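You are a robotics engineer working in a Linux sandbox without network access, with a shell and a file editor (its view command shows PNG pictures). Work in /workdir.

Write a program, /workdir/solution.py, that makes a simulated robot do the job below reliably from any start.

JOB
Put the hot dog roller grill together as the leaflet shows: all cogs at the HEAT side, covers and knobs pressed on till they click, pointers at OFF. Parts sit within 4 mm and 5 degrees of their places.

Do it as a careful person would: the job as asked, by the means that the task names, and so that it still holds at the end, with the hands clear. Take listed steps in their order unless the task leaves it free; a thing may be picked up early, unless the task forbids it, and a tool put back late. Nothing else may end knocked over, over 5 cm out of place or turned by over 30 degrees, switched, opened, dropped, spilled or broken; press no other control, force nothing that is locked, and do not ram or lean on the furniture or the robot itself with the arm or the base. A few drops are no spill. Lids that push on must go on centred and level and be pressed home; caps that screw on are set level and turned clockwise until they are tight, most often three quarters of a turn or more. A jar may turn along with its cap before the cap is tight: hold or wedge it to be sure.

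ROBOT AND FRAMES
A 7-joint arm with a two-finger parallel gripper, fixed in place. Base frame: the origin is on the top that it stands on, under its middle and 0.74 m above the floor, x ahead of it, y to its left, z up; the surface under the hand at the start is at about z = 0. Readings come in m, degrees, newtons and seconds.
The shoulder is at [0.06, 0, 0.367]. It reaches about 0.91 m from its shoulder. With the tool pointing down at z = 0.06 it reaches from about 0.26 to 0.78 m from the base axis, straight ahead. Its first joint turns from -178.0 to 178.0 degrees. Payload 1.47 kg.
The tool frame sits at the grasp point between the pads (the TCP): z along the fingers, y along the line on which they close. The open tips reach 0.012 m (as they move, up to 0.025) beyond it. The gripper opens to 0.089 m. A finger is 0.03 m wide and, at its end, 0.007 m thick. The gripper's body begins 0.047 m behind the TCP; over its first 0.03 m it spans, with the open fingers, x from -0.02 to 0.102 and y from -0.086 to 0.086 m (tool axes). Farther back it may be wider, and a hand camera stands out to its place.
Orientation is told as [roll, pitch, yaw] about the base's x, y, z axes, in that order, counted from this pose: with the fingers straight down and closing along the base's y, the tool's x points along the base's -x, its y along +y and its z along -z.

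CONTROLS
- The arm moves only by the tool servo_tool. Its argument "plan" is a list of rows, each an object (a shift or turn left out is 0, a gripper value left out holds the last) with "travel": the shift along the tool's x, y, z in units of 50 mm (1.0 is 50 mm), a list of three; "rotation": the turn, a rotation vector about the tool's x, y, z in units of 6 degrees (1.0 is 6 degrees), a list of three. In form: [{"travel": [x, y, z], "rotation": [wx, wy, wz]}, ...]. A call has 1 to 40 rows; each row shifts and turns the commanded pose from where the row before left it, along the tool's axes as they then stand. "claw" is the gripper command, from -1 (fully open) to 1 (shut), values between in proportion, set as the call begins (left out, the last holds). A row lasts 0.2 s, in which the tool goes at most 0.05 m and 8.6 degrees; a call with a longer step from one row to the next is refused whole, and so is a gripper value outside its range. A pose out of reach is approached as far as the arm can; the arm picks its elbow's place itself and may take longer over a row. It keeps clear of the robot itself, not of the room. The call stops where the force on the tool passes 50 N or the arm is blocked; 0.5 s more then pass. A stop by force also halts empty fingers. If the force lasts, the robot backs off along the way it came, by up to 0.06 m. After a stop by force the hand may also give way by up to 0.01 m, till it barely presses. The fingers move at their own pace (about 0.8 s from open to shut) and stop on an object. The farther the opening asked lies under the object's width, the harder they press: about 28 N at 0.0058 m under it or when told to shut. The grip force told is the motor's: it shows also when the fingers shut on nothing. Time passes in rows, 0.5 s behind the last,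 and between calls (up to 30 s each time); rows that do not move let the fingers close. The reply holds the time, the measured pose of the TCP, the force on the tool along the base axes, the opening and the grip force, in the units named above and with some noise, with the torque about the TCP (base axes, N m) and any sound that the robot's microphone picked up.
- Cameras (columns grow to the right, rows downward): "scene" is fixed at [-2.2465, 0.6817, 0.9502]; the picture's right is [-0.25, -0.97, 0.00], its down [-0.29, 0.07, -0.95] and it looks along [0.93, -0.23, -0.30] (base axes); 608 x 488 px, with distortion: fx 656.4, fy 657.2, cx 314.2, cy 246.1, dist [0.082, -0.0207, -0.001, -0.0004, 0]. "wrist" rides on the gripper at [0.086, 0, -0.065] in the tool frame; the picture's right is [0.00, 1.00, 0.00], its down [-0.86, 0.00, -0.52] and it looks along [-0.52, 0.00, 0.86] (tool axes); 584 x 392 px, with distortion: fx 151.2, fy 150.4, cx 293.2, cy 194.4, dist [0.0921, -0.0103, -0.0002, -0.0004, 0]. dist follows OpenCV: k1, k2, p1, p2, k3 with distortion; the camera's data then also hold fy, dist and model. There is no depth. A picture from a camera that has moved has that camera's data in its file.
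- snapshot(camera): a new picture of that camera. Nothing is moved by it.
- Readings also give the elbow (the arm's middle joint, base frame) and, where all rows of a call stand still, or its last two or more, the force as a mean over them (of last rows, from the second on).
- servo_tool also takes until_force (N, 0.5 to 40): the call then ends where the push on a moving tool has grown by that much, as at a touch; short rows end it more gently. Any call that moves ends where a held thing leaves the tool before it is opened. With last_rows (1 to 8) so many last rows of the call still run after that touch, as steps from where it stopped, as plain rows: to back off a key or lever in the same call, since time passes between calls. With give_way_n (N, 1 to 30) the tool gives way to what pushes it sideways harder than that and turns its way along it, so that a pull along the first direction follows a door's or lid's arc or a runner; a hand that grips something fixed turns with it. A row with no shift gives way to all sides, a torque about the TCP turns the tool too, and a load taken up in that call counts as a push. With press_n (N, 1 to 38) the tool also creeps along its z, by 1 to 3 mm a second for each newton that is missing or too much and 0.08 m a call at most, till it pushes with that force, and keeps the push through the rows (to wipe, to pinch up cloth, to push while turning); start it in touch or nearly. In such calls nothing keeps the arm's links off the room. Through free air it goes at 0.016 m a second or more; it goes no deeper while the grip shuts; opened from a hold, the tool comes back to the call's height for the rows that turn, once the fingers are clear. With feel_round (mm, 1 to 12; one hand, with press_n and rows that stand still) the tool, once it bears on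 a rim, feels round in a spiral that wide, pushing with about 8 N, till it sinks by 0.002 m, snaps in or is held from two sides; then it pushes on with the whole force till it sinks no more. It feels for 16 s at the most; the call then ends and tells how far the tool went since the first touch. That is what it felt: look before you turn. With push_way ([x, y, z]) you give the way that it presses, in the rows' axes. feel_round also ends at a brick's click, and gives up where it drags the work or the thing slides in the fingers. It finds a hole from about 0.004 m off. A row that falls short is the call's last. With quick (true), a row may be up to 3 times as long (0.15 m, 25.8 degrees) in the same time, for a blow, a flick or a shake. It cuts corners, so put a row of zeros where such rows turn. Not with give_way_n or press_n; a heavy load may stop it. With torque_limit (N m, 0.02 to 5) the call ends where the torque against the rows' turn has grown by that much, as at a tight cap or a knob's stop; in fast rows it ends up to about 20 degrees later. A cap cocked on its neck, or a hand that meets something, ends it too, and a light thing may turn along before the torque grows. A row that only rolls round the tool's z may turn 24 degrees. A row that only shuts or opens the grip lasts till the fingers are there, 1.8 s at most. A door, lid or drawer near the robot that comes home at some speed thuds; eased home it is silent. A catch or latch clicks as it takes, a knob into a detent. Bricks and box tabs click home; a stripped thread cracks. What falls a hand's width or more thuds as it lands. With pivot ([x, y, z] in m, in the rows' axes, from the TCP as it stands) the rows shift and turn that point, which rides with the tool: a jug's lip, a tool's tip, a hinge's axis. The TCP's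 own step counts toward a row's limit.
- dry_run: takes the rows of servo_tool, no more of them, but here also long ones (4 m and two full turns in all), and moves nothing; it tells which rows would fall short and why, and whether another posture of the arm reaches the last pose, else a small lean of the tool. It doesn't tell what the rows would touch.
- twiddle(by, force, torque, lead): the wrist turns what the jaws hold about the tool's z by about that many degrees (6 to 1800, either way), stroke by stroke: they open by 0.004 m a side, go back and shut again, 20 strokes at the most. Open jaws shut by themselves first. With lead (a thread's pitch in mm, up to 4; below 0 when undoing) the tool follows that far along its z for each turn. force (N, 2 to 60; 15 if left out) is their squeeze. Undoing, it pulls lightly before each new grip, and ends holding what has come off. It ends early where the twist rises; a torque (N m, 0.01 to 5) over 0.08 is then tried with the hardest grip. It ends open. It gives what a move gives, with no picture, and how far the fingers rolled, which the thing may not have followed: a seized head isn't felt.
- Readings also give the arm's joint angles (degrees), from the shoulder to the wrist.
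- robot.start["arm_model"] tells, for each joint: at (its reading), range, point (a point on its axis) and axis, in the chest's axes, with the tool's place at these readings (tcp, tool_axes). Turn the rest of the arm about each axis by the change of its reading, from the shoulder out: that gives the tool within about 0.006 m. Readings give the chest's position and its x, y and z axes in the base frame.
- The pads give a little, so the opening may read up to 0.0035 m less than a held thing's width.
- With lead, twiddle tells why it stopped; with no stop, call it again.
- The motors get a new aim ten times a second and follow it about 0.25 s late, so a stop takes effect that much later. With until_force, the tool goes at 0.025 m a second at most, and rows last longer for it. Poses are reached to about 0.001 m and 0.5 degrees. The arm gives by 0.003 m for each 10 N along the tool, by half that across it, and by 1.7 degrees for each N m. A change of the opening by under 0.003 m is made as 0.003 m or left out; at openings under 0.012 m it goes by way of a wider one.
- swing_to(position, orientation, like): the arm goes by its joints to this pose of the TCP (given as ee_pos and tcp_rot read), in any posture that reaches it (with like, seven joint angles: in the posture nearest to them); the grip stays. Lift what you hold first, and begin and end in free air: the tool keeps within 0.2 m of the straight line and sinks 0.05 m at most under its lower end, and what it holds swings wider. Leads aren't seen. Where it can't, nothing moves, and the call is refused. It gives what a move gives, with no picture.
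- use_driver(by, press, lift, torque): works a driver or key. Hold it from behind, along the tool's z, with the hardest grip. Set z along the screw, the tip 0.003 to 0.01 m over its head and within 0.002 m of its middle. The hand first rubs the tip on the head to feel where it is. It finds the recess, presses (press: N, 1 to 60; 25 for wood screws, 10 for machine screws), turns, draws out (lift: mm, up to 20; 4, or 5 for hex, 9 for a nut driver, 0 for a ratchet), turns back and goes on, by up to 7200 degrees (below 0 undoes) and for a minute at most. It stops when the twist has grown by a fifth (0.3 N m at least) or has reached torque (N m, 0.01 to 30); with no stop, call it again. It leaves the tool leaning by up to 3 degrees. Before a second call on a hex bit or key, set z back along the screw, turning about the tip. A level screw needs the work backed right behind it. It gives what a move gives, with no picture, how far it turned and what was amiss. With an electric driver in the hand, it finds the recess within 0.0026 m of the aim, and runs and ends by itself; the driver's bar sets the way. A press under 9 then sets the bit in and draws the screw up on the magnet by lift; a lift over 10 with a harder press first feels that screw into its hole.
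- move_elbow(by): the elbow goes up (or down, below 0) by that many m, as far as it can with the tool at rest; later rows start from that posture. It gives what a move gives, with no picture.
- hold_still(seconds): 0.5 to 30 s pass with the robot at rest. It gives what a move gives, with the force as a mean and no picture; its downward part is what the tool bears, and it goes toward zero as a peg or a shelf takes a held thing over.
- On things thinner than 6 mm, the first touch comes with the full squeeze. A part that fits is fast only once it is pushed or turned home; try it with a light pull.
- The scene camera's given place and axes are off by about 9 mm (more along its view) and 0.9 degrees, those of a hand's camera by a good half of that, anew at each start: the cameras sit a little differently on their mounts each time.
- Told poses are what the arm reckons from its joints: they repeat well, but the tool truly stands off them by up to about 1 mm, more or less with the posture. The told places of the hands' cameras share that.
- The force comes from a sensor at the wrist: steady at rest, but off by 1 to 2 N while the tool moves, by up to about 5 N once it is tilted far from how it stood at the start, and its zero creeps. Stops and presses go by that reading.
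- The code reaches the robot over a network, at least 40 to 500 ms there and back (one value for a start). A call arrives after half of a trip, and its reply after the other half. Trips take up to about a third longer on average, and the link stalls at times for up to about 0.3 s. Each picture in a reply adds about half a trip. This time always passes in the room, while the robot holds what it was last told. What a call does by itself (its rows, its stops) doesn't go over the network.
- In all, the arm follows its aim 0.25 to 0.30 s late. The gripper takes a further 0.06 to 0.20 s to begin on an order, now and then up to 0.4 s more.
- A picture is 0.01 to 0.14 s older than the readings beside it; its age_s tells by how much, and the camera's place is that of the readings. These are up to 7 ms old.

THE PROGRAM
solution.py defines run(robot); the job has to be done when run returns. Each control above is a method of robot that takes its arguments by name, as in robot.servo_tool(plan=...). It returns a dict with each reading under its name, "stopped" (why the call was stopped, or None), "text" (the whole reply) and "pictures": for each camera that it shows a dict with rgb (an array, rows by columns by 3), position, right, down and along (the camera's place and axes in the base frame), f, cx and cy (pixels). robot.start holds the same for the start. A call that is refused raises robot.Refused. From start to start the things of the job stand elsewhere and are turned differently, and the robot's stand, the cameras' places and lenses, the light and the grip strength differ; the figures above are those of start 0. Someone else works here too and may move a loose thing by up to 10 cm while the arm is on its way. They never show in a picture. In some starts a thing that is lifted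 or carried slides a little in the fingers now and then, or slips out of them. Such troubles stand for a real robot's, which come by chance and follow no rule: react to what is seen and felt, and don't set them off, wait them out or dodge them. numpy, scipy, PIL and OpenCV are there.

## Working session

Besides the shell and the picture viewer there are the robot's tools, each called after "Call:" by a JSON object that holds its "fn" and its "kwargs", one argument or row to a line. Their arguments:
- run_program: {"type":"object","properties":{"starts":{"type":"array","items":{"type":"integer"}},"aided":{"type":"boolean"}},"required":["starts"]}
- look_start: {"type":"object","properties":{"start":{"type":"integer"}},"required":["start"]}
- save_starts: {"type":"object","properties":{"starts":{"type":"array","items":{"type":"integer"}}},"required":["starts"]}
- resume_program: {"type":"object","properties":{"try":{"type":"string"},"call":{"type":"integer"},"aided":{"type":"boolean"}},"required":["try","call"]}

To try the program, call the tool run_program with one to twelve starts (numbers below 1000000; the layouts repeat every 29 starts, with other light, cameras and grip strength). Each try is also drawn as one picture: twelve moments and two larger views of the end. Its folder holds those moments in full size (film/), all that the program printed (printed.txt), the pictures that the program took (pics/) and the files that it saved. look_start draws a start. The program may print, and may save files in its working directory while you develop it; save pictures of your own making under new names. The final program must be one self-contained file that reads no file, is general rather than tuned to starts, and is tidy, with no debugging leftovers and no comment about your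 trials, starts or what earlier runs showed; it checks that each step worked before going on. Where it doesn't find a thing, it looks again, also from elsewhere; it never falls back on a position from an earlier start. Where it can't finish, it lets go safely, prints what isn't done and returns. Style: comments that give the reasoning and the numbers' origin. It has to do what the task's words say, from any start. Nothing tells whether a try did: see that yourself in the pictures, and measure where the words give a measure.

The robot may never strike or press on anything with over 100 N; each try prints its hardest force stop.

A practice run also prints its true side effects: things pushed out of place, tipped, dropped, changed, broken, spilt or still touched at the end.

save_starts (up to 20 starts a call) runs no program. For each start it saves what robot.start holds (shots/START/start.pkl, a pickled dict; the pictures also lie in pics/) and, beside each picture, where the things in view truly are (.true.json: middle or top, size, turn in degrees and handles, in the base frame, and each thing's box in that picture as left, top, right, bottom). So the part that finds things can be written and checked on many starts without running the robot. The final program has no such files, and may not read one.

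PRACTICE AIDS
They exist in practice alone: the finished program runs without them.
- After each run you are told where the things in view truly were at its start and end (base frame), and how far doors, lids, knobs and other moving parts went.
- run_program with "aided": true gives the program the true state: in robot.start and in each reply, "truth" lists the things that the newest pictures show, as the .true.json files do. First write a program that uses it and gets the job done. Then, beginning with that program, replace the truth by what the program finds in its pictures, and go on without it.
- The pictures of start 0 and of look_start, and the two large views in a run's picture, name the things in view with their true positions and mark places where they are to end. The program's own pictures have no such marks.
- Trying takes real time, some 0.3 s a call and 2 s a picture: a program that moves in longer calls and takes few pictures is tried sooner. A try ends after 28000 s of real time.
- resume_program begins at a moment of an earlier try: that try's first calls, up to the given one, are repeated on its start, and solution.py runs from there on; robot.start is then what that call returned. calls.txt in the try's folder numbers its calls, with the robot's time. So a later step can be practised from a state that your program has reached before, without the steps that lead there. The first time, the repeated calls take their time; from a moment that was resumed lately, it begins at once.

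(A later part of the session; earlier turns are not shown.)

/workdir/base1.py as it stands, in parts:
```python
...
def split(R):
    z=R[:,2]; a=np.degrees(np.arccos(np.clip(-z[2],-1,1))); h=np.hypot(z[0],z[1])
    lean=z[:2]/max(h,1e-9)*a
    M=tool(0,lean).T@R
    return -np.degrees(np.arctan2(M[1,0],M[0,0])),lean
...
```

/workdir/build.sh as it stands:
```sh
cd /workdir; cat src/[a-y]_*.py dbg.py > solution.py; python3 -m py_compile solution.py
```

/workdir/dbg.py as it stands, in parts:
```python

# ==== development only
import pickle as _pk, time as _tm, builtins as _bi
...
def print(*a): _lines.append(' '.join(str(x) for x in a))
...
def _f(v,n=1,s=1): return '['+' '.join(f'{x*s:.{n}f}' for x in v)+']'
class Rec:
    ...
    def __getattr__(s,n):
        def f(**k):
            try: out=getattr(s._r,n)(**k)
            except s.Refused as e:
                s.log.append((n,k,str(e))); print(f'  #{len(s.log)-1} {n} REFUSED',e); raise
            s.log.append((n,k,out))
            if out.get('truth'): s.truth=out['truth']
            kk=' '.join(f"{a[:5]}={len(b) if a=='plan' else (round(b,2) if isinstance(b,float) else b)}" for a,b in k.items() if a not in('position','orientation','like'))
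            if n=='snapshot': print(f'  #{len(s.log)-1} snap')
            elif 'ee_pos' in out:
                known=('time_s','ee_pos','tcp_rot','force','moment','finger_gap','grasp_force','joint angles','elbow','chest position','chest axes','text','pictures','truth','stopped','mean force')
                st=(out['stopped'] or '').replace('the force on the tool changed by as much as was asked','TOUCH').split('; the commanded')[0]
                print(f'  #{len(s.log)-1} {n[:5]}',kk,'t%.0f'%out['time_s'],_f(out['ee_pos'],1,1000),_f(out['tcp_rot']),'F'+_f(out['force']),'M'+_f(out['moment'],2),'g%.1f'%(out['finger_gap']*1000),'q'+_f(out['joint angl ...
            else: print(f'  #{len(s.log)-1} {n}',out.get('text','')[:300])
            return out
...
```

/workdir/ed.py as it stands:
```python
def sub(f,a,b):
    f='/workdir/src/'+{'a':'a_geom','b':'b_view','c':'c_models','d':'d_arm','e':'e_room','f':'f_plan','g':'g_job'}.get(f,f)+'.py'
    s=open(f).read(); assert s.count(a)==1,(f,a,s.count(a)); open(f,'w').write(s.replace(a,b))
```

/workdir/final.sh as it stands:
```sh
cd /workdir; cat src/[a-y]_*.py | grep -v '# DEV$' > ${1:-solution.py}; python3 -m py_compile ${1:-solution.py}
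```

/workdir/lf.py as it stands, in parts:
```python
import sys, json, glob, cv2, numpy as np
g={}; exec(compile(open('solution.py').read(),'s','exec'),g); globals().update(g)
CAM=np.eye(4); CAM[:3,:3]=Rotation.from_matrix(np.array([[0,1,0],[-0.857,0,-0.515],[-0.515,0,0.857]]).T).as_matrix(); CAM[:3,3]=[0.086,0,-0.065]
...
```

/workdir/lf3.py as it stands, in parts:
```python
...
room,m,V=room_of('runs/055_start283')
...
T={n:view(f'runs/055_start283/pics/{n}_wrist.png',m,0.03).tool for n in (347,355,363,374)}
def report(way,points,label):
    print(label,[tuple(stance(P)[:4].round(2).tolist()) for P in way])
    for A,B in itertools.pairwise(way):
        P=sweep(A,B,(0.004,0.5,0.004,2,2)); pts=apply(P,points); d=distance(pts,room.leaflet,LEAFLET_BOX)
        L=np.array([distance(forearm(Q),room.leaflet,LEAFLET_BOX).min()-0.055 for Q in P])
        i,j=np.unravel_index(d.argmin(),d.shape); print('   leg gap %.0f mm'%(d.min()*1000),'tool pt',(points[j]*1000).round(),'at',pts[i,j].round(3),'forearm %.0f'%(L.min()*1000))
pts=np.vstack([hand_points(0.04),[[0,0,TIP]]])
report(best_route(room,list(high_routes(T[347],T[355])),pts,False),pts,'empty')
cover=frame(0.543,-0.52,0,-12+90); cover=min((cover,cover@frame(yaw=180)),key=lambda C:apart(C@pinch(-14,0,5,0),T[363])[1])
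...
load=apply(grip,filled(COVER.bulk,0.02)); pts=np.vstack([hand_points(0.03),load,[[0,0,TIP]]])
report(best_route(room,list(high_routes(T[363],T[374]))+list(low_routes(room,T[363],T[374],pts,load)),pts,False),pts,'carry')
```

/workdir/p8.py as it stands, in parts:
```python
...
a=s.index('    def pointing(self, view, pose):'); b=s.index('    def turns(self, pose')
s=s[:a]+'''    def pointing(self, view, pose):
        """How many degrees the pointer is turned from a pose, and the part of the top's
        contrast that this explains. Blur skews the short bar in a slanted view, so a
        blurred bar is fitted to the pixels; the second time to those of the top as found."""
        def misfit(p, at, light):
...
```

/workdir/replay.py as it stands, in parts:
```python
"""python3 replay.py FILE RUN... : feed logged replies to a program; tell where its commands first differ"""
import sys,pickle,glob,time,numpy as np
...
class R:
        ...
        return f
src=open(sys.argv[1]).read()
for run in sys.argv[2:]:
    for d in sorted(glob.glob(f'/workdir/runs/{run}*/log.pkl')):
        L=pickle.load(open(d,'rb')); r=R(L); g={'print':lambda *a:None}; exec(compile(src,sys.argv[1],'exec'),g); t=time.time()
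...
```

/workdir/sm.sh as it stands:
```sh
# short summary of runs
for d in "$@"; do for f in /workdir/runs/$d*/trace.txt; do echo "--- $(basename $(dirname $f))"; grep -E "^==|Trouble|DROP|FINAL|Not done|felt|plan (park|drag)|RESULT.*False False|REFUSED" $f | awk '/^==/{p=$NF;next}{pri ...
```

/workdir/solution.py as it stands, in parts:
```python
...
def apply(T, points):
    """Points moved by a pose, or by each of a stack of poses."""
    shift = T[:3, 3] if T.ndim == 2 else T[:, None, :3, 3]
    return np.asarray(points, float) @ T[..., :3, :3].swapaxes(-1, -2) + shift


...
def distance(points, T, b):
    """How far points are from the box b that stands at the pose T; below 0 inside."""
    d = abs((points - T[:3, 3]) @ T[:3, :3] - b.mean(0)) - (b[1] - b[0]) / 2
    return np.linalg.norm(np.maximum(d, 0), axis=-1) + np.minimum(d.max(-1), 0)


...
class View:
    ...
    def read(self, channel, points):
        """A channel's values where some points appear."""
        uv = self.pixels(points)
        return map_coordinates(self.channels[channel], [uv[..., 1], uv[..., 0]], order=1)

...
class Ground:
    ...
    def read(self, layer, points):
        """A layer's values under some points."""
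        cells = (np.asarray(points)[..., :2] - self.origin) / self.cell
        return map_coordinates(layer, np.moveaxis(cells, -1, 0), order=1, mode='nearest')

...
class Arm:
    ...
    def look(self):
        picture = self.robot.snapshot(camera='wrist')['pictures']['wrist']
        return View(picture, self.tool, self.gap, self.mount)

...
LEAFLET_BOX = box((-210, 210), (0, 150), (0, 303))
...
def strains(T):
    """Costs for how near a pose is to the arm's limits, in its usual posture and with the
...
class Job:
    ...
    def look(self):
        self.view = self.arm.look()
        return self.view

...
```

View /workdir/v/k283.png

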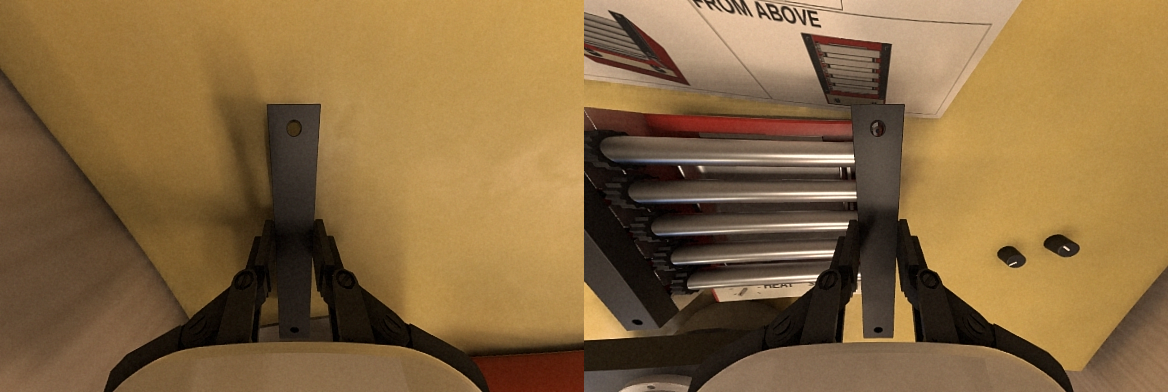

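```bash
cd /workdir && python3 - <<'E'
from ed import sub
sub('f','''def best_route(room, routes, points, flipped):
    """Of some (cost, waypoints), the waypoints that are cheapest with crowding added. One that
    passes the limits above is a last resort: they keep a little inside the arm's true ones."""
''','''def grazes(room, poses, points):
    """Whether a route comes nearer to the leaflet than its ends are, and within 14 mm of it.
    A long part's end moves 2 cm from pose to pose, and a swing strays by 4 mm."""
    gaps = distance(apply(poses, points), room.leaflet, LEAFLET_BOX).min(1)
    return gaps.min() < min(0.014, gaps[0] - 0.001, gaps[-1] - 0.001)


def best_route(room, routes, points, flipped):
    """Of some (cost, waypoints), the waypoints that are cheapest with crowding added. One that
    grazes is a last resort, and so is one that passes the limits above: they keep a little
    inside the arm's true ones."""
''')
sub('f','''            cost += 100 * sum(strains(T)[flipped] == np.inf for T in poses)
''','''            cost += 90 * grazes(room, poses, points)
            cost += 100 * sum(strains(T)[flipped] == np.inf for T in poses)
''')
sub('f','''    vias = itertools.product(np.arange(0.25, 0.66, 0.1), np.linspace(a[1], b[1], 5), (a[3], b[3]))
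''','''    # The two outer bearings lead round the leaflet's ends.
    bearings = [*np.linspace(a[1], b[1], 5), min(a[1], b[1]) - 8, max(a[1], b[1]) + 8]
    vias = itertools.product(np.arange(0.25, 0.66, 0.1), bearings, (a[3], b[3]))
''')
E
sh final.sh v/new.py && cat > cmp_route.py <<'E'
import sys,pickle,glob,numpy as np,itertools
exec(open('replay.py').read().split("src=open")[0])
new={}; exec(compile(open('v/new.py').read(),'n','exec'),new)
for run in sys.argv[1:]:
  for d in sorted(glob.glob(f'runs/{run}*/log.pkl')):
    src=open(d.replace('log.pkl','solution.py')).read().split('# ==== development only')[0]
    g={'print':lambda *a:None,'_err':lambda *a:'','_f':lambda *a:'','_pk':pickle,'_final':lambda j:0,'_drop':lambda j:(j.arm.robot.hold_still(seconds=1),j.arm.look())}
    exec(compile(src,'o','exec'),g); ob,ol=g['best_route'],g['low_routes']; last={}; n=[0,0]; out=[]
    def low(*a): last['a']=a; return ol(*a)
    def best(room,routes,points,fl):
        way=ob(room,routes,points,fl); a=last.pop('a',None)
        r2=[r for r in routes if r[0]>=60]+(list(new['low_routes'](*a)) if a else [])
        w2=new['best_route'](room,r2,points,fl); n[0]+=1
        if len(way)!=len(w2) or not np.allclose(way,w2):
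            def gap(w): return round(1000*min(g['distance'](g['apply'](g['sweep'](*l,(0.004,0.5,0.004,2,2)),points),room.leaflet,g['LEAFLET_BOX']).min() for l in itertools.pairwise(w)))
            def top(w): return round(1000*max(T[2,3] for T in w))
            out.append(f"{'L' if a else 'e'} {gap(way)}>{gap(w2)} z{top(way)}>{top(w2)}")
        return way
    g['best_route'],g['low_routes']=best,low
    L=pickle.load(open(d,'rb')); r=R(L)
    try: g['run'](r); res=''
    except Diverged as e: res='div'
    print(d.split('/')[1],r.i,len(L)-1,res,n[0],'routes;',' | '.join(out),flush=True)
E
(timeout 560 python3 cmp_route.py 052_start24 056 > v/c1.txt 2>&1 &  timeout 560 python3 cmp_route.py 052_start25 052_start22 052_start23 > v/c2.txt 2>&1; wait); cat v/c1.txt v/c2.txt
sed -i "s#open('solution.py')#open('v/new.py')#" lf.py; python3 lf3.py | tail -8 | cut -c1-250
```

```text
052_start246 418 419  46 routes; 
052_start247 466 467  50 routes; 
052_start248 367 368  37 routes; 
052_start249 407 408  46 routes; 
052_start250 437 438  51 routes; 
052_start251 413 414  45 routes; 
052_start252 501 502  60 routes; L 31>23 z153>153
Still running in the background as job /tmp/bash_jobs.1000/d7133fb3d2b1 (pid 15523).
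```

```bash
cd /workdir && tail -12 /tmp/bash_jobs.1000/d7133fb3d2b1/stdout | cut -c1-260; cat /tmp/bash_jobs.1000/d7133fb3d2b1/stderr | tail -3
```

```text
052_start249 407 408  46 routes; 
052_start250 437 438  51 routes; 
052_start251 413 414  45 routes; 
052_start252 501 502  60 routes; L 31>23 z153>153
   leg gap 71 mm tool pt [115.  19. -77.] at [ 0.532 -0.069  0.252] forearm 203
   leg gap 69 mm tool pt [-14. -70. -33.] at [ 0.525 -0.429  0.206] forearm 141
[-0.015 -0.     0.03 ]
carry [(0.72, -47.77, 0.09, 54.15), (0.55, -55.77, 0.09, -45.34), (0.48, -49.82, 0.09, -45.34), (0.48, -49.82, 0.16, -45.34), (0.41, -43.86, 0.16, -45.34)]
   leg gap 17 mm tool pt [-118.  -16.   12.] at [ 0.492 -0.4    0.055] forearm 86
   leg gap 28 mm tool pt [ 87. -15.  47.] at [ 0.466 -0.386  0.055] forearm 230
   leg gap 30 mm tool pt [ 87. -15.  47.] at [ 0.465 -0.359  0.055] forearm 231
   leg gap 64 mm tool pt [ 87. -15.  47.] at [ 0.465 -0.359  0.124] forearm 266
```

```bash
cd /workdir && python3 - <<'E'
s=open('dbg.py').read()
s=s.replace("""            if out.get('truth'): s.truth=out['truth']
""","""            if out.get('truth'):
                s.truth=out['truth']
                for t in s.truth:
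                    if t['name'] in('roller grill','grill leaflet','drying cradle'):
                        c=np.array(t['centre']); o=s.was.setdefault(t['name'],c)
                        if np.linalg.norm(c-o)>(0.008 if 'cradle' in t['name'] else 0.0025): print('  MOVED',t['name'],_f(c-o,0,1000),'by call',len(s.log)-1); s.was[t['name']]=c
            if out.get('stopped') and 'as much as was asked' not in out['stopped']: print('  HARD',len(s.log)-1,n,out['stopped'][:90])
""").replace("s._r=r;","s._r=r; s.was={};")
open('dbg.py','w').write(s)
s=open('sm.sh').read().replace('Trouble|DROP','Trouble|MOVED|HARD|DROP'); open('sm.sh','w').write(s)
E
sh build.sh && echo built
```

```text
built
```

Call:
{"fn": "run_program", "kwargs": {
  "starts": [297,298,299,300,301,302,303,304,311,312,313,314],
  "aided": true
}}

```text
start 297: the program ran to its end; ended at 658 s after 390 calls; force stops 0; side effects: none; picture: runs/059_start297/film.png
truly, at the start (base frame, m): roller grill middle [0.295, -0.256, 0.055], turned -90.0 degrees; drip pan middle [0.129, -0.566, 0.009], turned -93.0 degrees; roller middle [0.212, 0.147, 0.024], turned 29.0 degrees; roller middle [0.236, 0.105, 0.024], turned -151.0 degrees; roller middle [0.258, 0.065, 0.024], turned 29.0 degrees; roller middle [0.281, 0.024, 0.024], turned 29.0 degrees; roller middle [0.305, -0.018, 0.024], turned -151.0 degrees; bearing cover middle [0.33, -0.571, 0.008], turned 3.0 degrees; control knob middle [0.27, -0.61, 0.01], turned 3.0 degrees; bearing cover middle [0.554, -0.615, 0.008], turned -40.0 degrees; control knob middle [0.259, -0.677, 0.01], turned 9.0 degrees; grill leaflet middle [0.588, -0.236, 0.133], turned -91.0 degrees
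truly, at the end (base frame, m): roller grill middle [0.295, -0.256, 0.055], turned -90.0 degrees; drip pan middle [0.325, -0.255, 0.059], turned -90.0 degrees; roller middle [0.396, -0.257, 0.086], turned -90.0 degrees; roller middle [0.253, -0.256, 0.086], turned -90.0 degrees; roller middle [0.289, -0.256, 0.086], turned -90.0 degrees; roller middle [0.361, -0.256, 0.086], turned -90.0 degrees; roller middle [0.325, -0.257, 0.086], turned -90.0 degrees; bearing cover middle [0.325, -0.136, 0.108], turned 90.0 degrees; control knob middle [0.187, -0.17, 0.06], turned -90.0 degrees; bearing cover middle [0.324, -0.376, 0.108], turned 90.0 degrees; control knob middle [0.186, -0.34, 0.06], turned -90.0 degrees; grill leaflet middle [0.588, -0.236, 0.133], turned -91.0 degrees; drying cradle middle [0.256, 0.068, 0.012], turned -61.0 degrees

start 298: the program ran to its end; ended at 1016 s after 515 calls; force stops 0; side effects: none; picture: runs/059_start298/film.png
truly, at the start (base frame, m): roller grill middle [0.302, -0.177, 0.055], turned -92.0 degrees; drip pan middle [0.176, -0.446, 0.009], turned -91.0 degrees; roller middle [0.264, 0.229, 0.024], turned 21.0 degrees; roller middle [0.282, 0.184, 0.024], turned -159.0 degrees; roller middle [0.298, 0.141, 0.024], turned 21.0 degrees; roller middle [0.316, 0.097, 0.024], turned 21.0 degrees; roller middle [0.333, 0.053, 0.024], turned -159.0 degrees; bearing cover middle [0.316, -0.451, 0.008], turned 12.0 degrees; control knob middle [0.374, -0.686, 0.01], turned 94.0 degrees; bearing cover middle [0.496, -0.494, 0.008], turned 69.0 degrees; drying cradle middle [0.299, 0.141, 0.012], turned -69.0 degrees; grill leaflet middle [0.568, -0.165, 0.133], turned -90.0 degrees
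truly, at the end (base frame, m): roller grill middle [0.302, -0.177, 0.055], turned -92.0 degrees; drip pan middle [0.333, -0.179, 0.059], turned -91.0 degrees; roller middle [0.297, -0.177, 0.086], turned -92.0 degrees; roller middle [0.26, -0.177, 0.086], turned -91.0 degrees; roller middle [0.405, -0.181, 0.086], turned -92.0 degrees; roller middle [0.369, -0.179, 0.086], turned -92.0 degrees; roller middle [0.333, -0.179, 0.086], turned -92.0 degrees; bearing cover middle [0.336, -0.058, 0.108], turned 88.0 degrees; control knob middle [0.192, -0.259, 0.06], turned -92.0 degrees; bearing cover middle [0.329, -0.298, 0.108], turned 88.0 degrees; control knob middle [0.197, -0.089, 0.06], turned -91.0 degrees; grill leaflet middle [0.568, -0.165, 0.133], turned -90.0 degrees; drying cradle middle [0.298, 0.142, 0.012], turned -69.0 degrees

start 299: the program ran to its end; ended at 791 s after 427 calls; force stops 0; side effects: none; picture: runs/059_start299/film.png
truly, at the start (base frame, m): roller grill middle [0.266, -0.125, 0.055], turned -90.0 degrees; drip pan middle [0.118, -0.439, 0.009], turned 95.0 degrees; roller middle [0.292, 0.258, 0.024], turned -11.0 degrees; roller middle [0.282, 0.211, 0.024], turned 169.0 degrees; roller middle [0.274, 0.166, 0.024], turned -11.0 degrees; roller middle [0.265, 0.119, 0.024], turned -11.0 degrees; roller middle [0.255, 0.072, 0.024], turned 169.0 degrees; bearing cover middle [0.336, -0.392, 0.008], turned -160.0 degrees; control knob middle [0.221, -0.612, 0.01], turned 157.0 degrees; bearing cover middle [0.451, -0.505, 0.008], turned -167.0 degrees; control knob middle [0.355, -0.636, 0.01], turned -30.0 degrees
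truly, at the end (base frame, m): roller grill middle [0.266, -0.125, 0.055], turned -90.0 degrees; drip pan middle [0.296, -0.125, 0.059], turned 90.0 degrees; roller middle [0.296, -0.125, 0.086], turned -90.0 degrees; roller middle [0.26, -0.124, 0.086], turned -90.0 degrees; roller middle [0.368, -0.125, 0.086], turned -90.0 degrees; roller middle [0.332, -0.124, 0.086], turned -90.0 degrees; roller middle [0.223, -0.126, 0.086], turned -90.0 degrees; bearing cover middle [0.295, -0.005, 0.108], turned -89.0 degrees; control knob middle [0.158, -0.21, 0.06], turned -90.0 degrees; bearing cover middle [0.296, -0.245, 0.108], turned -90.0 degrees; control knob middle [0.157, -0.04, 0.06], turned -90.0 degrees; grill leaflet middle [0.537, -0.132, 0.133], turned -92.0 degrees; drying cradle middle [0.274, 0.167, 0.012], turned -101.0 degrees

start 300: the program ran to its end; ended at 665 s after 384 calls; force stops 0; side effects: none; picture: runs/059_start300/film.png
truly, at the start (base frame, m): roller grill middle [0.42, 0.023, 0.055], turned -41.0 degrees; drip pan middle [0.436, -0.306, 0.009], turned 137.0 degrees; roller middle [0.166, 0.321, 0.024], turned 34.0 degrees; roller middle [0.193, 0.28, 0.024], turned -146.0 degrees; roller middle [0.218, 0.242, 0.024], turned 34.0 degrees; roller middle [0.244, 0.203, 0.024], turned 34.0 degrees; roller middle [0.271, 0.163, 0.024], turned -146.0 degrees; bearing cover middle [0.688, -0.139, 0.008], turned 52.0 degrees; control knob middle [0.626, -0.254, 0.01], turned 140.0 degrees; bearing cover middle [0.841, -0.1, 0.008], turned -173.0 degrees; control knob middle [0.676, -0.311, 0.01], turned -118.0 degrees; grill leaflet middle [0.578, 0.242, 0.133], turned -42.0 degrees; drying cradle middle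 [0.219, 0.242, 0.012], turned -56.0 degrees
truly, at the end (base frame, m): roller grill middle [0.42, 0.023, 0.055], turned -41.0 degrees; drip pan middle [0.441, 0.045, 0.059], turned 139.0 degrees; roller middle [0.488, 0.099, 0.086], turned -41.0 degrees; roller middle [0.465, 0.072, 0.086], turned -41.0 degrees; roller middle [0.417, 0.018, 0.086], turned -41.0 degrees; roller middle [0.441, 0.045, 0.086], turned -41.0 degrees; roller middle [0.393, -0.009, 0.086], turned -41.0 degrees; bearing cover middle [0.35, 0.125, 0.108], turned 139.0 degrees; control knob middle [0.413, -0.114, 0.06], turned -41.0 degrees; bearing cover middle [0.53, -0.033, 0.108], turned 139.0 degrees; control knob middle [0.285, -0.002, 0.06], turned -41.0 degrees; grill leaflet middle [0.578, 0.242, 0.133], turned -42.0 degrees; drying cradle middle [0.219, 0.241, 0.012], turned -56.0 degrees

start 301: the program ran to its end; ended at 798 s after 418 calls; force stops 0; side effects: none; picture: runs/059_start301/film.png
truly, at the start (base frame, m): roller grill middle [0.458, 0.009, 0.055], turned -131.0 degrees; drip pan middle [0.21, -0.136, 0.009], turned 19.0 degrees; roller middle [0.74, 0.298, 0.024], turned -51.0 degrees; roller middle [0.703, 0.267, 0.024], turned 129.0 degrees; roller middle [0.667, 0.238, 0.024], turned -51.0 degrees; roller middle [0.631, 0.208, 0.024], turned -51.0 degrees; roller middle [0.593, 0.178, 0.024], turned 129.0 degrees; bearing cover middle [0.305, -0.254, 0.008], turned -46.0 degrees; control knob middle [0.069, -0.32, 0.01], turned -119.0 degrees; bearing cover middle [0.353, -0.285, 0.008], turned -50.0 degrees; control knob middle [0.224, -0.432, 0.01], turned -133.0 degrees; grill leaflet middle [0.645, -0.192, 0.133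], turned -135.0 degrees
truly, at the end (base frame, m): roller grill middle [0.458, 0.009, 0.055], turned -131.0 degrees; drip pan middle [0.481, -0.01, 0.059], turned -132.0 degrees; roller middle [0.426, 0.037, 0.086], turned -131.0 degrees; roller middle [0.454, 0.013, 0.086], turned -131.0 degrees; roller middle [0.48, -0.011, 0.086], turned -131.0 degrees; roller middle [0.507, -0.035, 0.086], turned -131.0 degrees; roller middle [0.534, -0.059, 0.086], turned -131.0 degrees; bearing cover middle [0.401, -0.1, 0.108], turned 49.0 degrees; control knob middle [0.32, 0.017, 0.06], turned -131.0 degrees; bearing cover middle [0.559, 0.079, 0.108], turned -131.0 degrees; control knob middle [0.433, 0.145, 0.06], turned -131.0 degrees; grill leaflet middle [0.645, -0.192, 0.133], turned -135.0 degrees; drying cradle middle [0.67, 0.24, 0.012], turned -140.0 degrees

start 302: the program ran to its end; ended at 751 s after 390 calls; force stops 0; side effects: none; picture: runs/059_start302/film.png
truly, at the start (base frame, m): roller grill middle [0.28, 0.117, 0.055], turned -91.0 degrees; drip pan middle [0.2, -0.135, 0.009], turned 97.0 degrees; roller middle [0.226, 0.512, 0.024], turned 8.0 degrees; roller middle [0.233, 0.464, 0.024], turned -172.0 degrees; roller middle [0.239, 0.419, 0.024], turned 8.0 degrees; roller middle [0.246, 0.372, 0.024], turned 8.0 degrees; roller middle [0.253, 0.325, 0.024], turned -172.0 degrees; bearing cover middle [0.367, -0.14, 0.008], turned -17.0 degrees; bearing cover middle [0.54, -0.243, 0.008], turned 93.0 degrees; control knob middle [0.285, -0.297, 0.01], turned -163.0 degrees; grill leaflet middle [0.559, 0.241, 0.133], turned -90.0 degrees; drying cradle middle [0.24, 0.418, 0.012], turned -82.0 degrees
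truly, at the end (base frame, m): roller grill middle [0.28, 0.117, 0.055], turned -91.0 degrees; drip pan middle [0.31, 0.118, 0.059], turned 179.0 degrees; roller middle [0.382, 0.115, 0.086], turned -91.0 degrees; roller middle [0.346, 0.115, 0.086], turned -91.0 degrees; roller middle [0.31, 0.117, 0.086], turned -91.0 degrees; roller middle [0.275, 0.119, 0.086], turned -91.0 degrees; roller middle [0.237, 0.117, 0.086], turned -91.0 degrees; bearing cover middle [0.307, -0.003, 0.108], turned 89.0 degrees; control knob middle [0.17, 0.035, 0.06], turned -93.0 degrees; bearing cover middle [0.313, 0.237, 0.108], turned 89.0 degrees; control knob middle [0.174, 0.205, 0.06], turned -91.0 degrees; grill leaflet middle [0.559, 0.241, 0.133], turned -90.0 degrees; drying cradle middle [0.24, 0.416, 0.012], turned -82.0 degrees

start 303: the program ran to its end; ended at 803 s after 453 calls; force stops 0; side effects: none; picture: runs/059_start303/film.png
truly, at the start (base frame, m): roller grill middle [0.317, 0.138, 0.055], turned -94.0 degrees; drip pan middle [0.202, -0.17, 0.009], turned -104.0 degrees; roller middle [0.194, 0.519, 0.024], turned 7.0 degrees; roller middle [0.199, 0.471, 0.024], turned -173.0 degrees; roller middle [0.205, 0.426, 0.024], turned 7.0 degrees; roller middle [0.21, 0.379, 0.024], turned 7.0 degrees; roller middle [0.216, 0.331, 0.024], turned -173.0 degrees; bearing cover middle [0.421, -0.196, 0.008], turned 14.0 degrees; control knob middle [0.208, -0.329, 0.01], turned -147.0 degrees; bearing cover middle [0.536, -0.189, 0.008], turned -167.0 degrees; control knob middle [0.277, -0.323, 0.01], turned 119.0 degrees; grill leaflet middle [0.582, 0.159, 0.133], turned -89.0 degrees
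truly, at the end (base frame, m): roller grill middle [0.317, 0.138, 0.055], turned -94.0 degrees; drip pan middle [0.347, 0.136, 0.059], turned 86.0 degrees; roller middle [0.42, 0.131, 0.086], turned -94.0 degrees; roller middle [0.384, 0.133, 0.086], turned -94.0 degrees; roller middle [0.347, 0.136, 0.086], turned -94.0 degrees; roller middle [0.311, 0.138, 0.086], turned -94.0 degrees; roller middle [0.275, 0.142, 0.086], turned -94.0 degrees; bearing cover middle [0.355, 0.256, 0.108], turned 87.0 degrees; control knob middle [0.204, 0.06, 0.06], turned -94.0 degrees; bearing cover middle [0.34, 0.017, 0.108], turned -94.0 degrees; control knob middle [0.215, 0.23, 0.06], turned -94.0 degrees; grill leaflet middle [0.582, 0.159, 0.133], turned -89.0 degrees; drying cradle middle [0.205, 0.424, 0.012], turned -83.0 degrees

start 304: the program ran to its end; ended at 712 s after 386 calls; force stops 0; side effects: none; picture: runs/059_start304/film.png
truly, at the start (base frame, m): roller grill middle [0.299, 0.235, 0.055], turned -88.0 degrees; drip pan middle [0.213, -0.033, 0.009], turned -88.0 degrees; roller middle [0.201, 0.637, 0.024], turned 19.0 degrees; roller middle [0.217, 0.591, 0.024], turned -161.0 degrees; roller middle [0.232, 0.548, 0.024], turned 19.0 degrees; roller middle [0.247, 0.503, 0.024], turned 19.0 degrees; roller middle [0.262, 0.458, 0.024], turned -161.0 degrees; bearing cover middle [0.387, -0.087, 0.008], turned -173.0 degrees; control knob middle [0.246, -0.16, 0.01], turned -155.0 degrees; bearing cover middle [0.451, -0.078, 0.008], turned -3.0 degrees; drying cradle middle [0.232, 0.547, 0.012], turned -71.0 degrees; grill leaflet middle [0.596, 0.191, 0.133], turned -88.0 degrees
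truly, at the end (base frame, m): roller grill middle [0.299, 0.235, 0.055], turned -88.0 degrees; drip pan middle [0.329, 0.238, 0.059], turned 92.0 degrees; roller middle [0.365, 0.237, 0.086], turned -88.0 degrees; roller middle [0.329, 0.237, 0.086], turned -88.0 degrees; roller middle [0.293, 0.235, 0.086], turned -88.0 degrees; roller middle [0.257, 0.234, 0.086], turned -88.0 degrees; roller middle [0.401, 0.238, 0.086], turned -88.0 degrees; bearing cover middle [0.324, 0.356, 0.108], turned -88.0 degrees; control knob middle [0.188, 0.317, 0.06], turned -88.0 degrees; bearing cover middle [0.333, 0.117, 0.108], turned 92.0 degrees; control knob middle [0.194, 0.147, 0.06], turned -88.0 degrees; grill leaflet middle [0.596, 0.191, 0.133], turned -88.0 degrees; drying cradle middle [0.232, 0.547, 0.012], turned -71.0 degrees

start 311: the program ran to its end; ended at 678 s after 401 calls; force stops 0; side effects: none; picture: runs/059_start311/film.png
truly, at the start (base frame, m): roller grill middle [0.278, -0.285, 0.055], turned -86.0 degrees; drip pan middle [0.175, -0.538, 0.009], turned 5.0 degrees; roller middle [0.301, 0.125, 0.024], turned -17.0 degrees; roller middle [0.287, 0.079, 0.024], turned 163.0 degrees; roller middle [0.273, 0.035, 0.024], turned -17.0 degrees; roller middle [0.259, -0.01, 0.024], turned -17.0 degrees; roller middle [0.245, -0.056, 0.024], turned 163.0 degrees; bearing cover middle [0.376, -0.569, 0.008], turned 13.0 degrees; control knob middle [0.172, -0.674, 0.01], turned -51.0 degrees; bearing cover middle [0.537, -0.655, 0.008], turned 32.0 degrees; control knob middle [0.264, -0.705, 0.01], turned 15.0 degrees
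truly, at the end (base frame, m): roller grill middle [0.278, -0.285, 0.055], turned -86.0 degrees; drip pan middle [0.309, -0.284, 0.059], turned 4.0 degrees; roller middle [0.381, -0.278, 0.086], turned -86.0 degrees; roller middle [0.309, -0.283, 0.086], turned -86.0 degrees; roller middle [0.344, -0.281, 0.086], turned -86.0 degrees; roller middle [0.273, -0.286, 0.086], turned -86.0 degrees; roller middle [0.237, -0.289, 0.086], turned -86.0 degrees; bearing cover middle [0.3, -0.163, 0.108], turned 94.0 degrees; control knob middle [0.165, -0.208, 0.06], turned -85.0 degrees; bearing cover middle [0.317, -0.403, 0.108], turned 94.0 degrees; control knob middle [0.177, -0.377, 0.06], turned -87.0 degrees; grill leaflet middle [0.558, -0.277, 0.133], turned -87.0 degrees; drying cradle middle [0.272, 0.033, 0.012], turned -107.0 degrees

start 312: the program ran to its end; ended at 1116 s after 539 calls; force stops 0; side effects: none; picture: runs/059_start312/film.png
truly, at the start (base frame, m): roller grill middle [0.312, -0.165, 0.055], turned -88.0 degrees; drip pan middle [0.067, -0.426, 0.009], turned -162.0 degrees; roller middle [0.374, 0.313, 0.014], turned -12.0 degrees; roller middle [0.322, 0.154, 0.024], turned 180.0 degrees; roller middle [0.322, 0.108, 0.024], turned 0.0 degrees; roller middle [0.322, 0.061, 0.024], turned 0.0 degrees; roller middle [0.322, 0.013, 0.024], turned 180.0 degrees; bearing cover middle [0.346, -0.457, 0.008], turned -13.0 degrees; control knob middle [0.261, -0.59, 0.01], turned -34.0 degrees; bearing cover middle [0.543, -0.52, 0.008], turned -12.0 degrees; control knob middle [0.233, -0.523, 0.01], turned 38.0 degrees; grill leaflet middle [0.567, -0.175, 0.133], turned -90.0 degrees
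truly, at the end (base frame, m): roller grill middle [0.312, -0.166, 0.055], turned -88.0 degrees; drip pan middle [0.342, -0.165, 0.059], turned -178.0 degrees; roller middle [0.414, -0.163, 0.086], turned -88.0 degrees; roller middle [0.378, -0.164, 0.086], turned -88.0 degrees; roller middle [0.342, -0.165, 0.086], turned -88.0 degrees; roller middle [0.306, -0.166, 0.086], turned -88.0 degrees; roller middle [0.27, -0.167, 0.086], turned -88.0 degrees; bearing cover middle [0.338, -0.045, 0.108], turned 92.0 degrees; control knob middle [0.201, -0.084, 0.06], turned -88.0 degrees; bearing cover middle [0.345, -0.285, 0.108], turned 92.0 degrees; control knob middle [0.206, -0.253, 0.06], turned -89.0 degrees; grill leaflet middle [0.567, -0.175, 0.133], turned -90.0 degrees; drying cradle middle [0.322, 0.1, 0.012], turned -90.0 degrees

start 313: the program ran to its end; ended at 790 s after 380 calls; force stops 0; side effects: none; picture: runs/059_start313/film.png
truly, at the start (base frame, m): roller grill middle [0.421, 0.047, 0.055], turned -50.0 degrees; drip pan middle [0.509, -0.217, 0.009], turned -50.0 degrees; roller middle [0.176, 0.366, 0.024], turned 32.0 degrees; roller middle [0.201, 0.325, 0.024], turned -148.0 degrees; roller middle [0.226, 0.286, 0.024], turned 32.0 degrees; roller middle [0.25, 0.246, 0.024], turned 32.0 degrees; roller middle [0.276, 0.205, 0.024], turned -148.0 degrees; bearing cover middle [0.687, -0.137, 0.008], turned 46.0 degrees; control knob middle [0.586, -0.357, 0.01], turned -93.0 degrees; bearing cover middle [0.841, -0.097, 0.008], turned 120.0 degrees; control knob middle [0.669, -0.243, 0.01], turned 87.0 degrees
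truly, at the end (base frame, m): roller grill middle [0.421, 0.047, 0.055], turned -50.0 degrees; drip pan middle [0.444, 0.066, 0.059], turned -50.0 degrees; roller middle [0.472, 0.089, 0.086], turned -50.0 degrees; roller middle [0.417, 0.042, 0.086], turned -50.0 degrees; roller middle [0.444, 0.066, 0.086], turned -50.0 degrees; roller middle [0.5, 0.112, 0.086], turned -50.0 degrees; roller middle [0.389, 0.019, 0.086], turned -50.0 degrees; bearing cover middle [0.367, 0.158, 0.108], turned 130.0 degrees; control knob middle [0.283, 0.043, 0.06], turned -50.0 degrees; bearing cover middle [0.521, -0.026, 0.108], turned 130.0 degrees; control knob middle [0.393, -0.088, 0.06], turned -50.0 degrees; grill leaflet middle [0.599, 0.239, 0.133], turned -44.0 degrees; drying cradle middle [0.224, 0.287, 0.012], turned -58.0 degrees

start 314: the program ran to its end; ended at 836 s after 426 calls; force stops 0; side effects: none; picture: runs/059_start314/film.png
truly, at the start (base frame, m): roller grill middle [0.393, 0.032, 0.055], turned -136.0 degrees; drip pan middle [0.533, -0.218, 0.009], turned -34.0 degrees; roller middle [0.112, 0.308, 0.024], turned 55.0 degrees; roller middle [0.151, 0.28, 0.024], turned -125.0 degrees; roller middle [0.189, 0.253, 0.024], turned 55.0 degrees; roller middle [0.227, 0.226, 0.024], turned 55.0 degrees; roller middle [0.266, 0.198, 0.024], turned -125.0 degrees; bearing cover middle [0.662, -0.153, 0.008], turned 49.0 degrees; control knob middle [0.592, -0.353, 0.01], turned -132.0 degrees; bearing cover middle [0.82, -0.048, 0.008], turned -131.0 degrees; control knob middle [0.681, -0.311, 0.01], turned -177.0 degrees; grill leaflet middle [0.599, 0.206, 0.133], turned -47.0 degrees; drying cradle middle [0.189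, 0.253, 0.012], turned -35.0 degrees
truly, at the end (base frame, m): roller grill middle [0.393, 0.031, 0.055], turned -136.0 degrees; drip pan middle [0.414, 0.01, 0.059], turned 44.0 degrees; roller middle [0.39, 0.036, 0.086], turned -136.0 degrees; roller middle [0.363, 0.061, 0.086], turned -135.0 degrees; roller middle [0.441, -0.015, 0.086], turned -136.0 degrees; roller middle [0.415, 0.01, 0.086], turned -136.0 degrees; roller middle [0.465, -0.042, 0.086], turned -136.0 degrees; bearing cover middle [0.5, 0.094, 0.108], turned 45.0 degrees; control knob middle [0.379, 0.168, 0.06], turned -135.0 degrees; bearing cover middle [0.329, -0.074, 0.108], turned 45.0 degrees; control knob middle [0.257, 0.049, 0.06], turned -135.0 degrees; grill leaflet middle [0.599, 0.206, 0.133], turned -47.0 degrees; drying cradle middle [0.191, 0.252, 0.012], turned -36.0 degrees
```

```bash
cd /workdir && sh final.sh && sh sm.sh $(ls runs | sort | tail -1 | cut -c1-3) | cut -c1-170
```

```text
--- 059_start297
[8]   plan drag [0.78 -51.27 0.04 90.00 25.00 -0.00] [0.69 -51.27 0.04 90.00 25.00 -0.00]
[10] FINAL ok 1/0 1/0 0/0 1/0 0/0 0/0 0/0 1/0 1/0 1/0
--- 059_start298
[9]   plan park [0.16 -32.91 0.08 -50.11 0.00 0.00] [0.30 -80.00 0.03 -100.00 0.00 0.00]
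[9]   #364 swing_to REFUSED it found no way there; nothing moved
[9]   HARD 383 servo_tool stopped in row 3: the held thing left the tool; the commanded pose is now the measured one
[9] control knob: it slipped out of the fingers.
[9]   DROPPED control knob from [112 -296 37] grill frame [123 -188 37] [([0.107, -0.289, 0.01], -83.0, 0, [0.0, 0.02]), ([0.374, -0.686, 0.01], 94.0, 0, [0.0, 0.02])]
[10] control knob: it is not where it was seen.
[10] FINAL ok 1/1 1/0 1/0 1/0 1/0 1/1 0/0 1/0 1/1 1/0
--- 059_start299
[5] roller: it is not where it was seen.
[10] FINAL ok 0/0 0/0 1/0 0/0 1/0 1/0 1/1 0/0 1/0 0/0
--- 059_start300
[8]   plan drag [0.78 -7.26 0.04 -90.00 25.00 0.00] [0.70 -5.34 0.04 -88.08 24.99 -0.84]
[10] FINAL ok 1/0 1/0 2/0 1/0 1/0 0/0 1/0 0/0 1/0 1/0
--- 059_start301
[1]   plan park [0.48 -7.40 0.08 124.12 0.00 0.00] [0.33 58.32 0.03 28.32 0.00 0.00]
[10] FINAL ok 1/-1 1/0 1/0 0/0 1/0 1/0 1/0 2/0 1/0 2/0
--- 059_start302
[10] FINAL ok 2/0 0/0 0/0 1/0 3/0 1/0 1/0 1/0 1/0 1/-2
--- 059_start303
[8]   HARD 292 servo_tool stopped in row 4: the held thing left the tool; the commanded pose is now the measured one
[8] bearing cover: it slipped out of the fingers.
[8]   DROPPED bearing cover from [536 -189 57] grill frame [313 240 57] [([0.522, -0.192, 0.008], -174.0, 0, [0.0, 0.016]), ([0.355, 0.256, 0.108], 87.0, 0, [0.1, 0.116])
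[10] control knob: it is not to be seen.
[10] FINAL ok 0/0 1/0 1/0 1/0 0/0 1/0 0/1 2/0 1/0 1/0
--- 059_start304
[10] FINAL ok 2/0 0/0 0/0 1/0 1/0 1/0 1/0 1/0 1/0 1/0
--- 059_start311
[8]   plan drag [0.81 -53.88 0.05 0.00 35.00 0.00] [0.68 -53.88 0.05 0.00 35.00 -0.00]
[8]   felt 1.7 True
[10] FINAL ok 2/0 1/0 0/0 1/0 1/0 1/0 0/0 1/0 1/1 1/-1
--- 059_start312
[2] roller: it is not where it was seen.
[3]   HARD 129 servo_tool stopped in row 6: the held thing left the tool; the commanded pose is now the measured one
[3] roller: it slipped out of the fingers.
[3]   DROPPED roller from [322 154 44] grill frame [-318 19 44] [([0.323, 0.154, 0.023], 180.0, 11, [0.004, 0.042]), ([0.322, 0.106, 0.024], 0.0, 2, [0.007, 0.04])]
[3]   HARD 163 swing_to the held thing left the tool; the commanded pose is now the measured one
[3] roller: it slipped out of the fingers.
[3]   DROPPED roller from [361 77 68] grill frame [-240 57 68] [([0.355, 0.079, 0.035], 180.0, 124, [0.013, 0.058]), ([0.322, 0.059, 0.023], 0.0, 3, [0.007, 0.04])]
[3]   plan park [0.32 14.58 0.06 14.86 0.80 -0.22] [0.34 46.91 0.03 -133.09 0.00 0.00]
[6]   HARD 331 servo_tool stopped in row 7: the held thing left the tool; the commanded pose is now the measured one
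[6] roller: it slipped out of the fingers.
[6]   DROPPED roller from [321 13 43] grill frame [-178 15 43] [([0.321, 0.005, 0.023], 180.0, 34, [0.001, 0.045]), ([0.342, -0.165, 0.086], -88.0, 11, [0.067, 0.105])]
[10] FINAL ok 0/0 0/0 0/0 0/0 1/0 1/0 0/0 1/0 1/0 2/-1
--- 059_start313
[8]   plan drag [0.78 -7.07 0.04 90.00 25.00 -0.00] [0.67 -1.52 0.04 95.55 24.88 -2.42]
[10] FINAL ok 0/0 1/0 0/0 0/0 1/0 1/0 0/0 0/0 1/0 1/0
--- 059_start314
[7]   HARD 255 servo_tool stopped in row 6: the held thing left the tool; the commanded pose is now the measured one
[7] bearing cover: it slipped out of the fingers.
[7]   DROPPED bearing cover from [661 -153 20] grill frame [-63 319 20] [([0.661, -0.153, 0.008], 46.0, 0, [0.0, 0.016]), ([0.82, -0.048, 0.008], -131.0, 0, [0.0, 0.016])
[10] FINAL ok 1/0 2/0 3/0 2/0 2/0 1/1 1/1 1/1 0/1 1/1
```

```bash
cd /workdir && cp -r src src_v11 && cmp solution.py v/new.py && grep -c "DEV\|truth\|pickle\|open(" solution.py; awk 'length>100' solution.py | wc -l; cp solution.py v/final_060.py
```

```text
0
0
```

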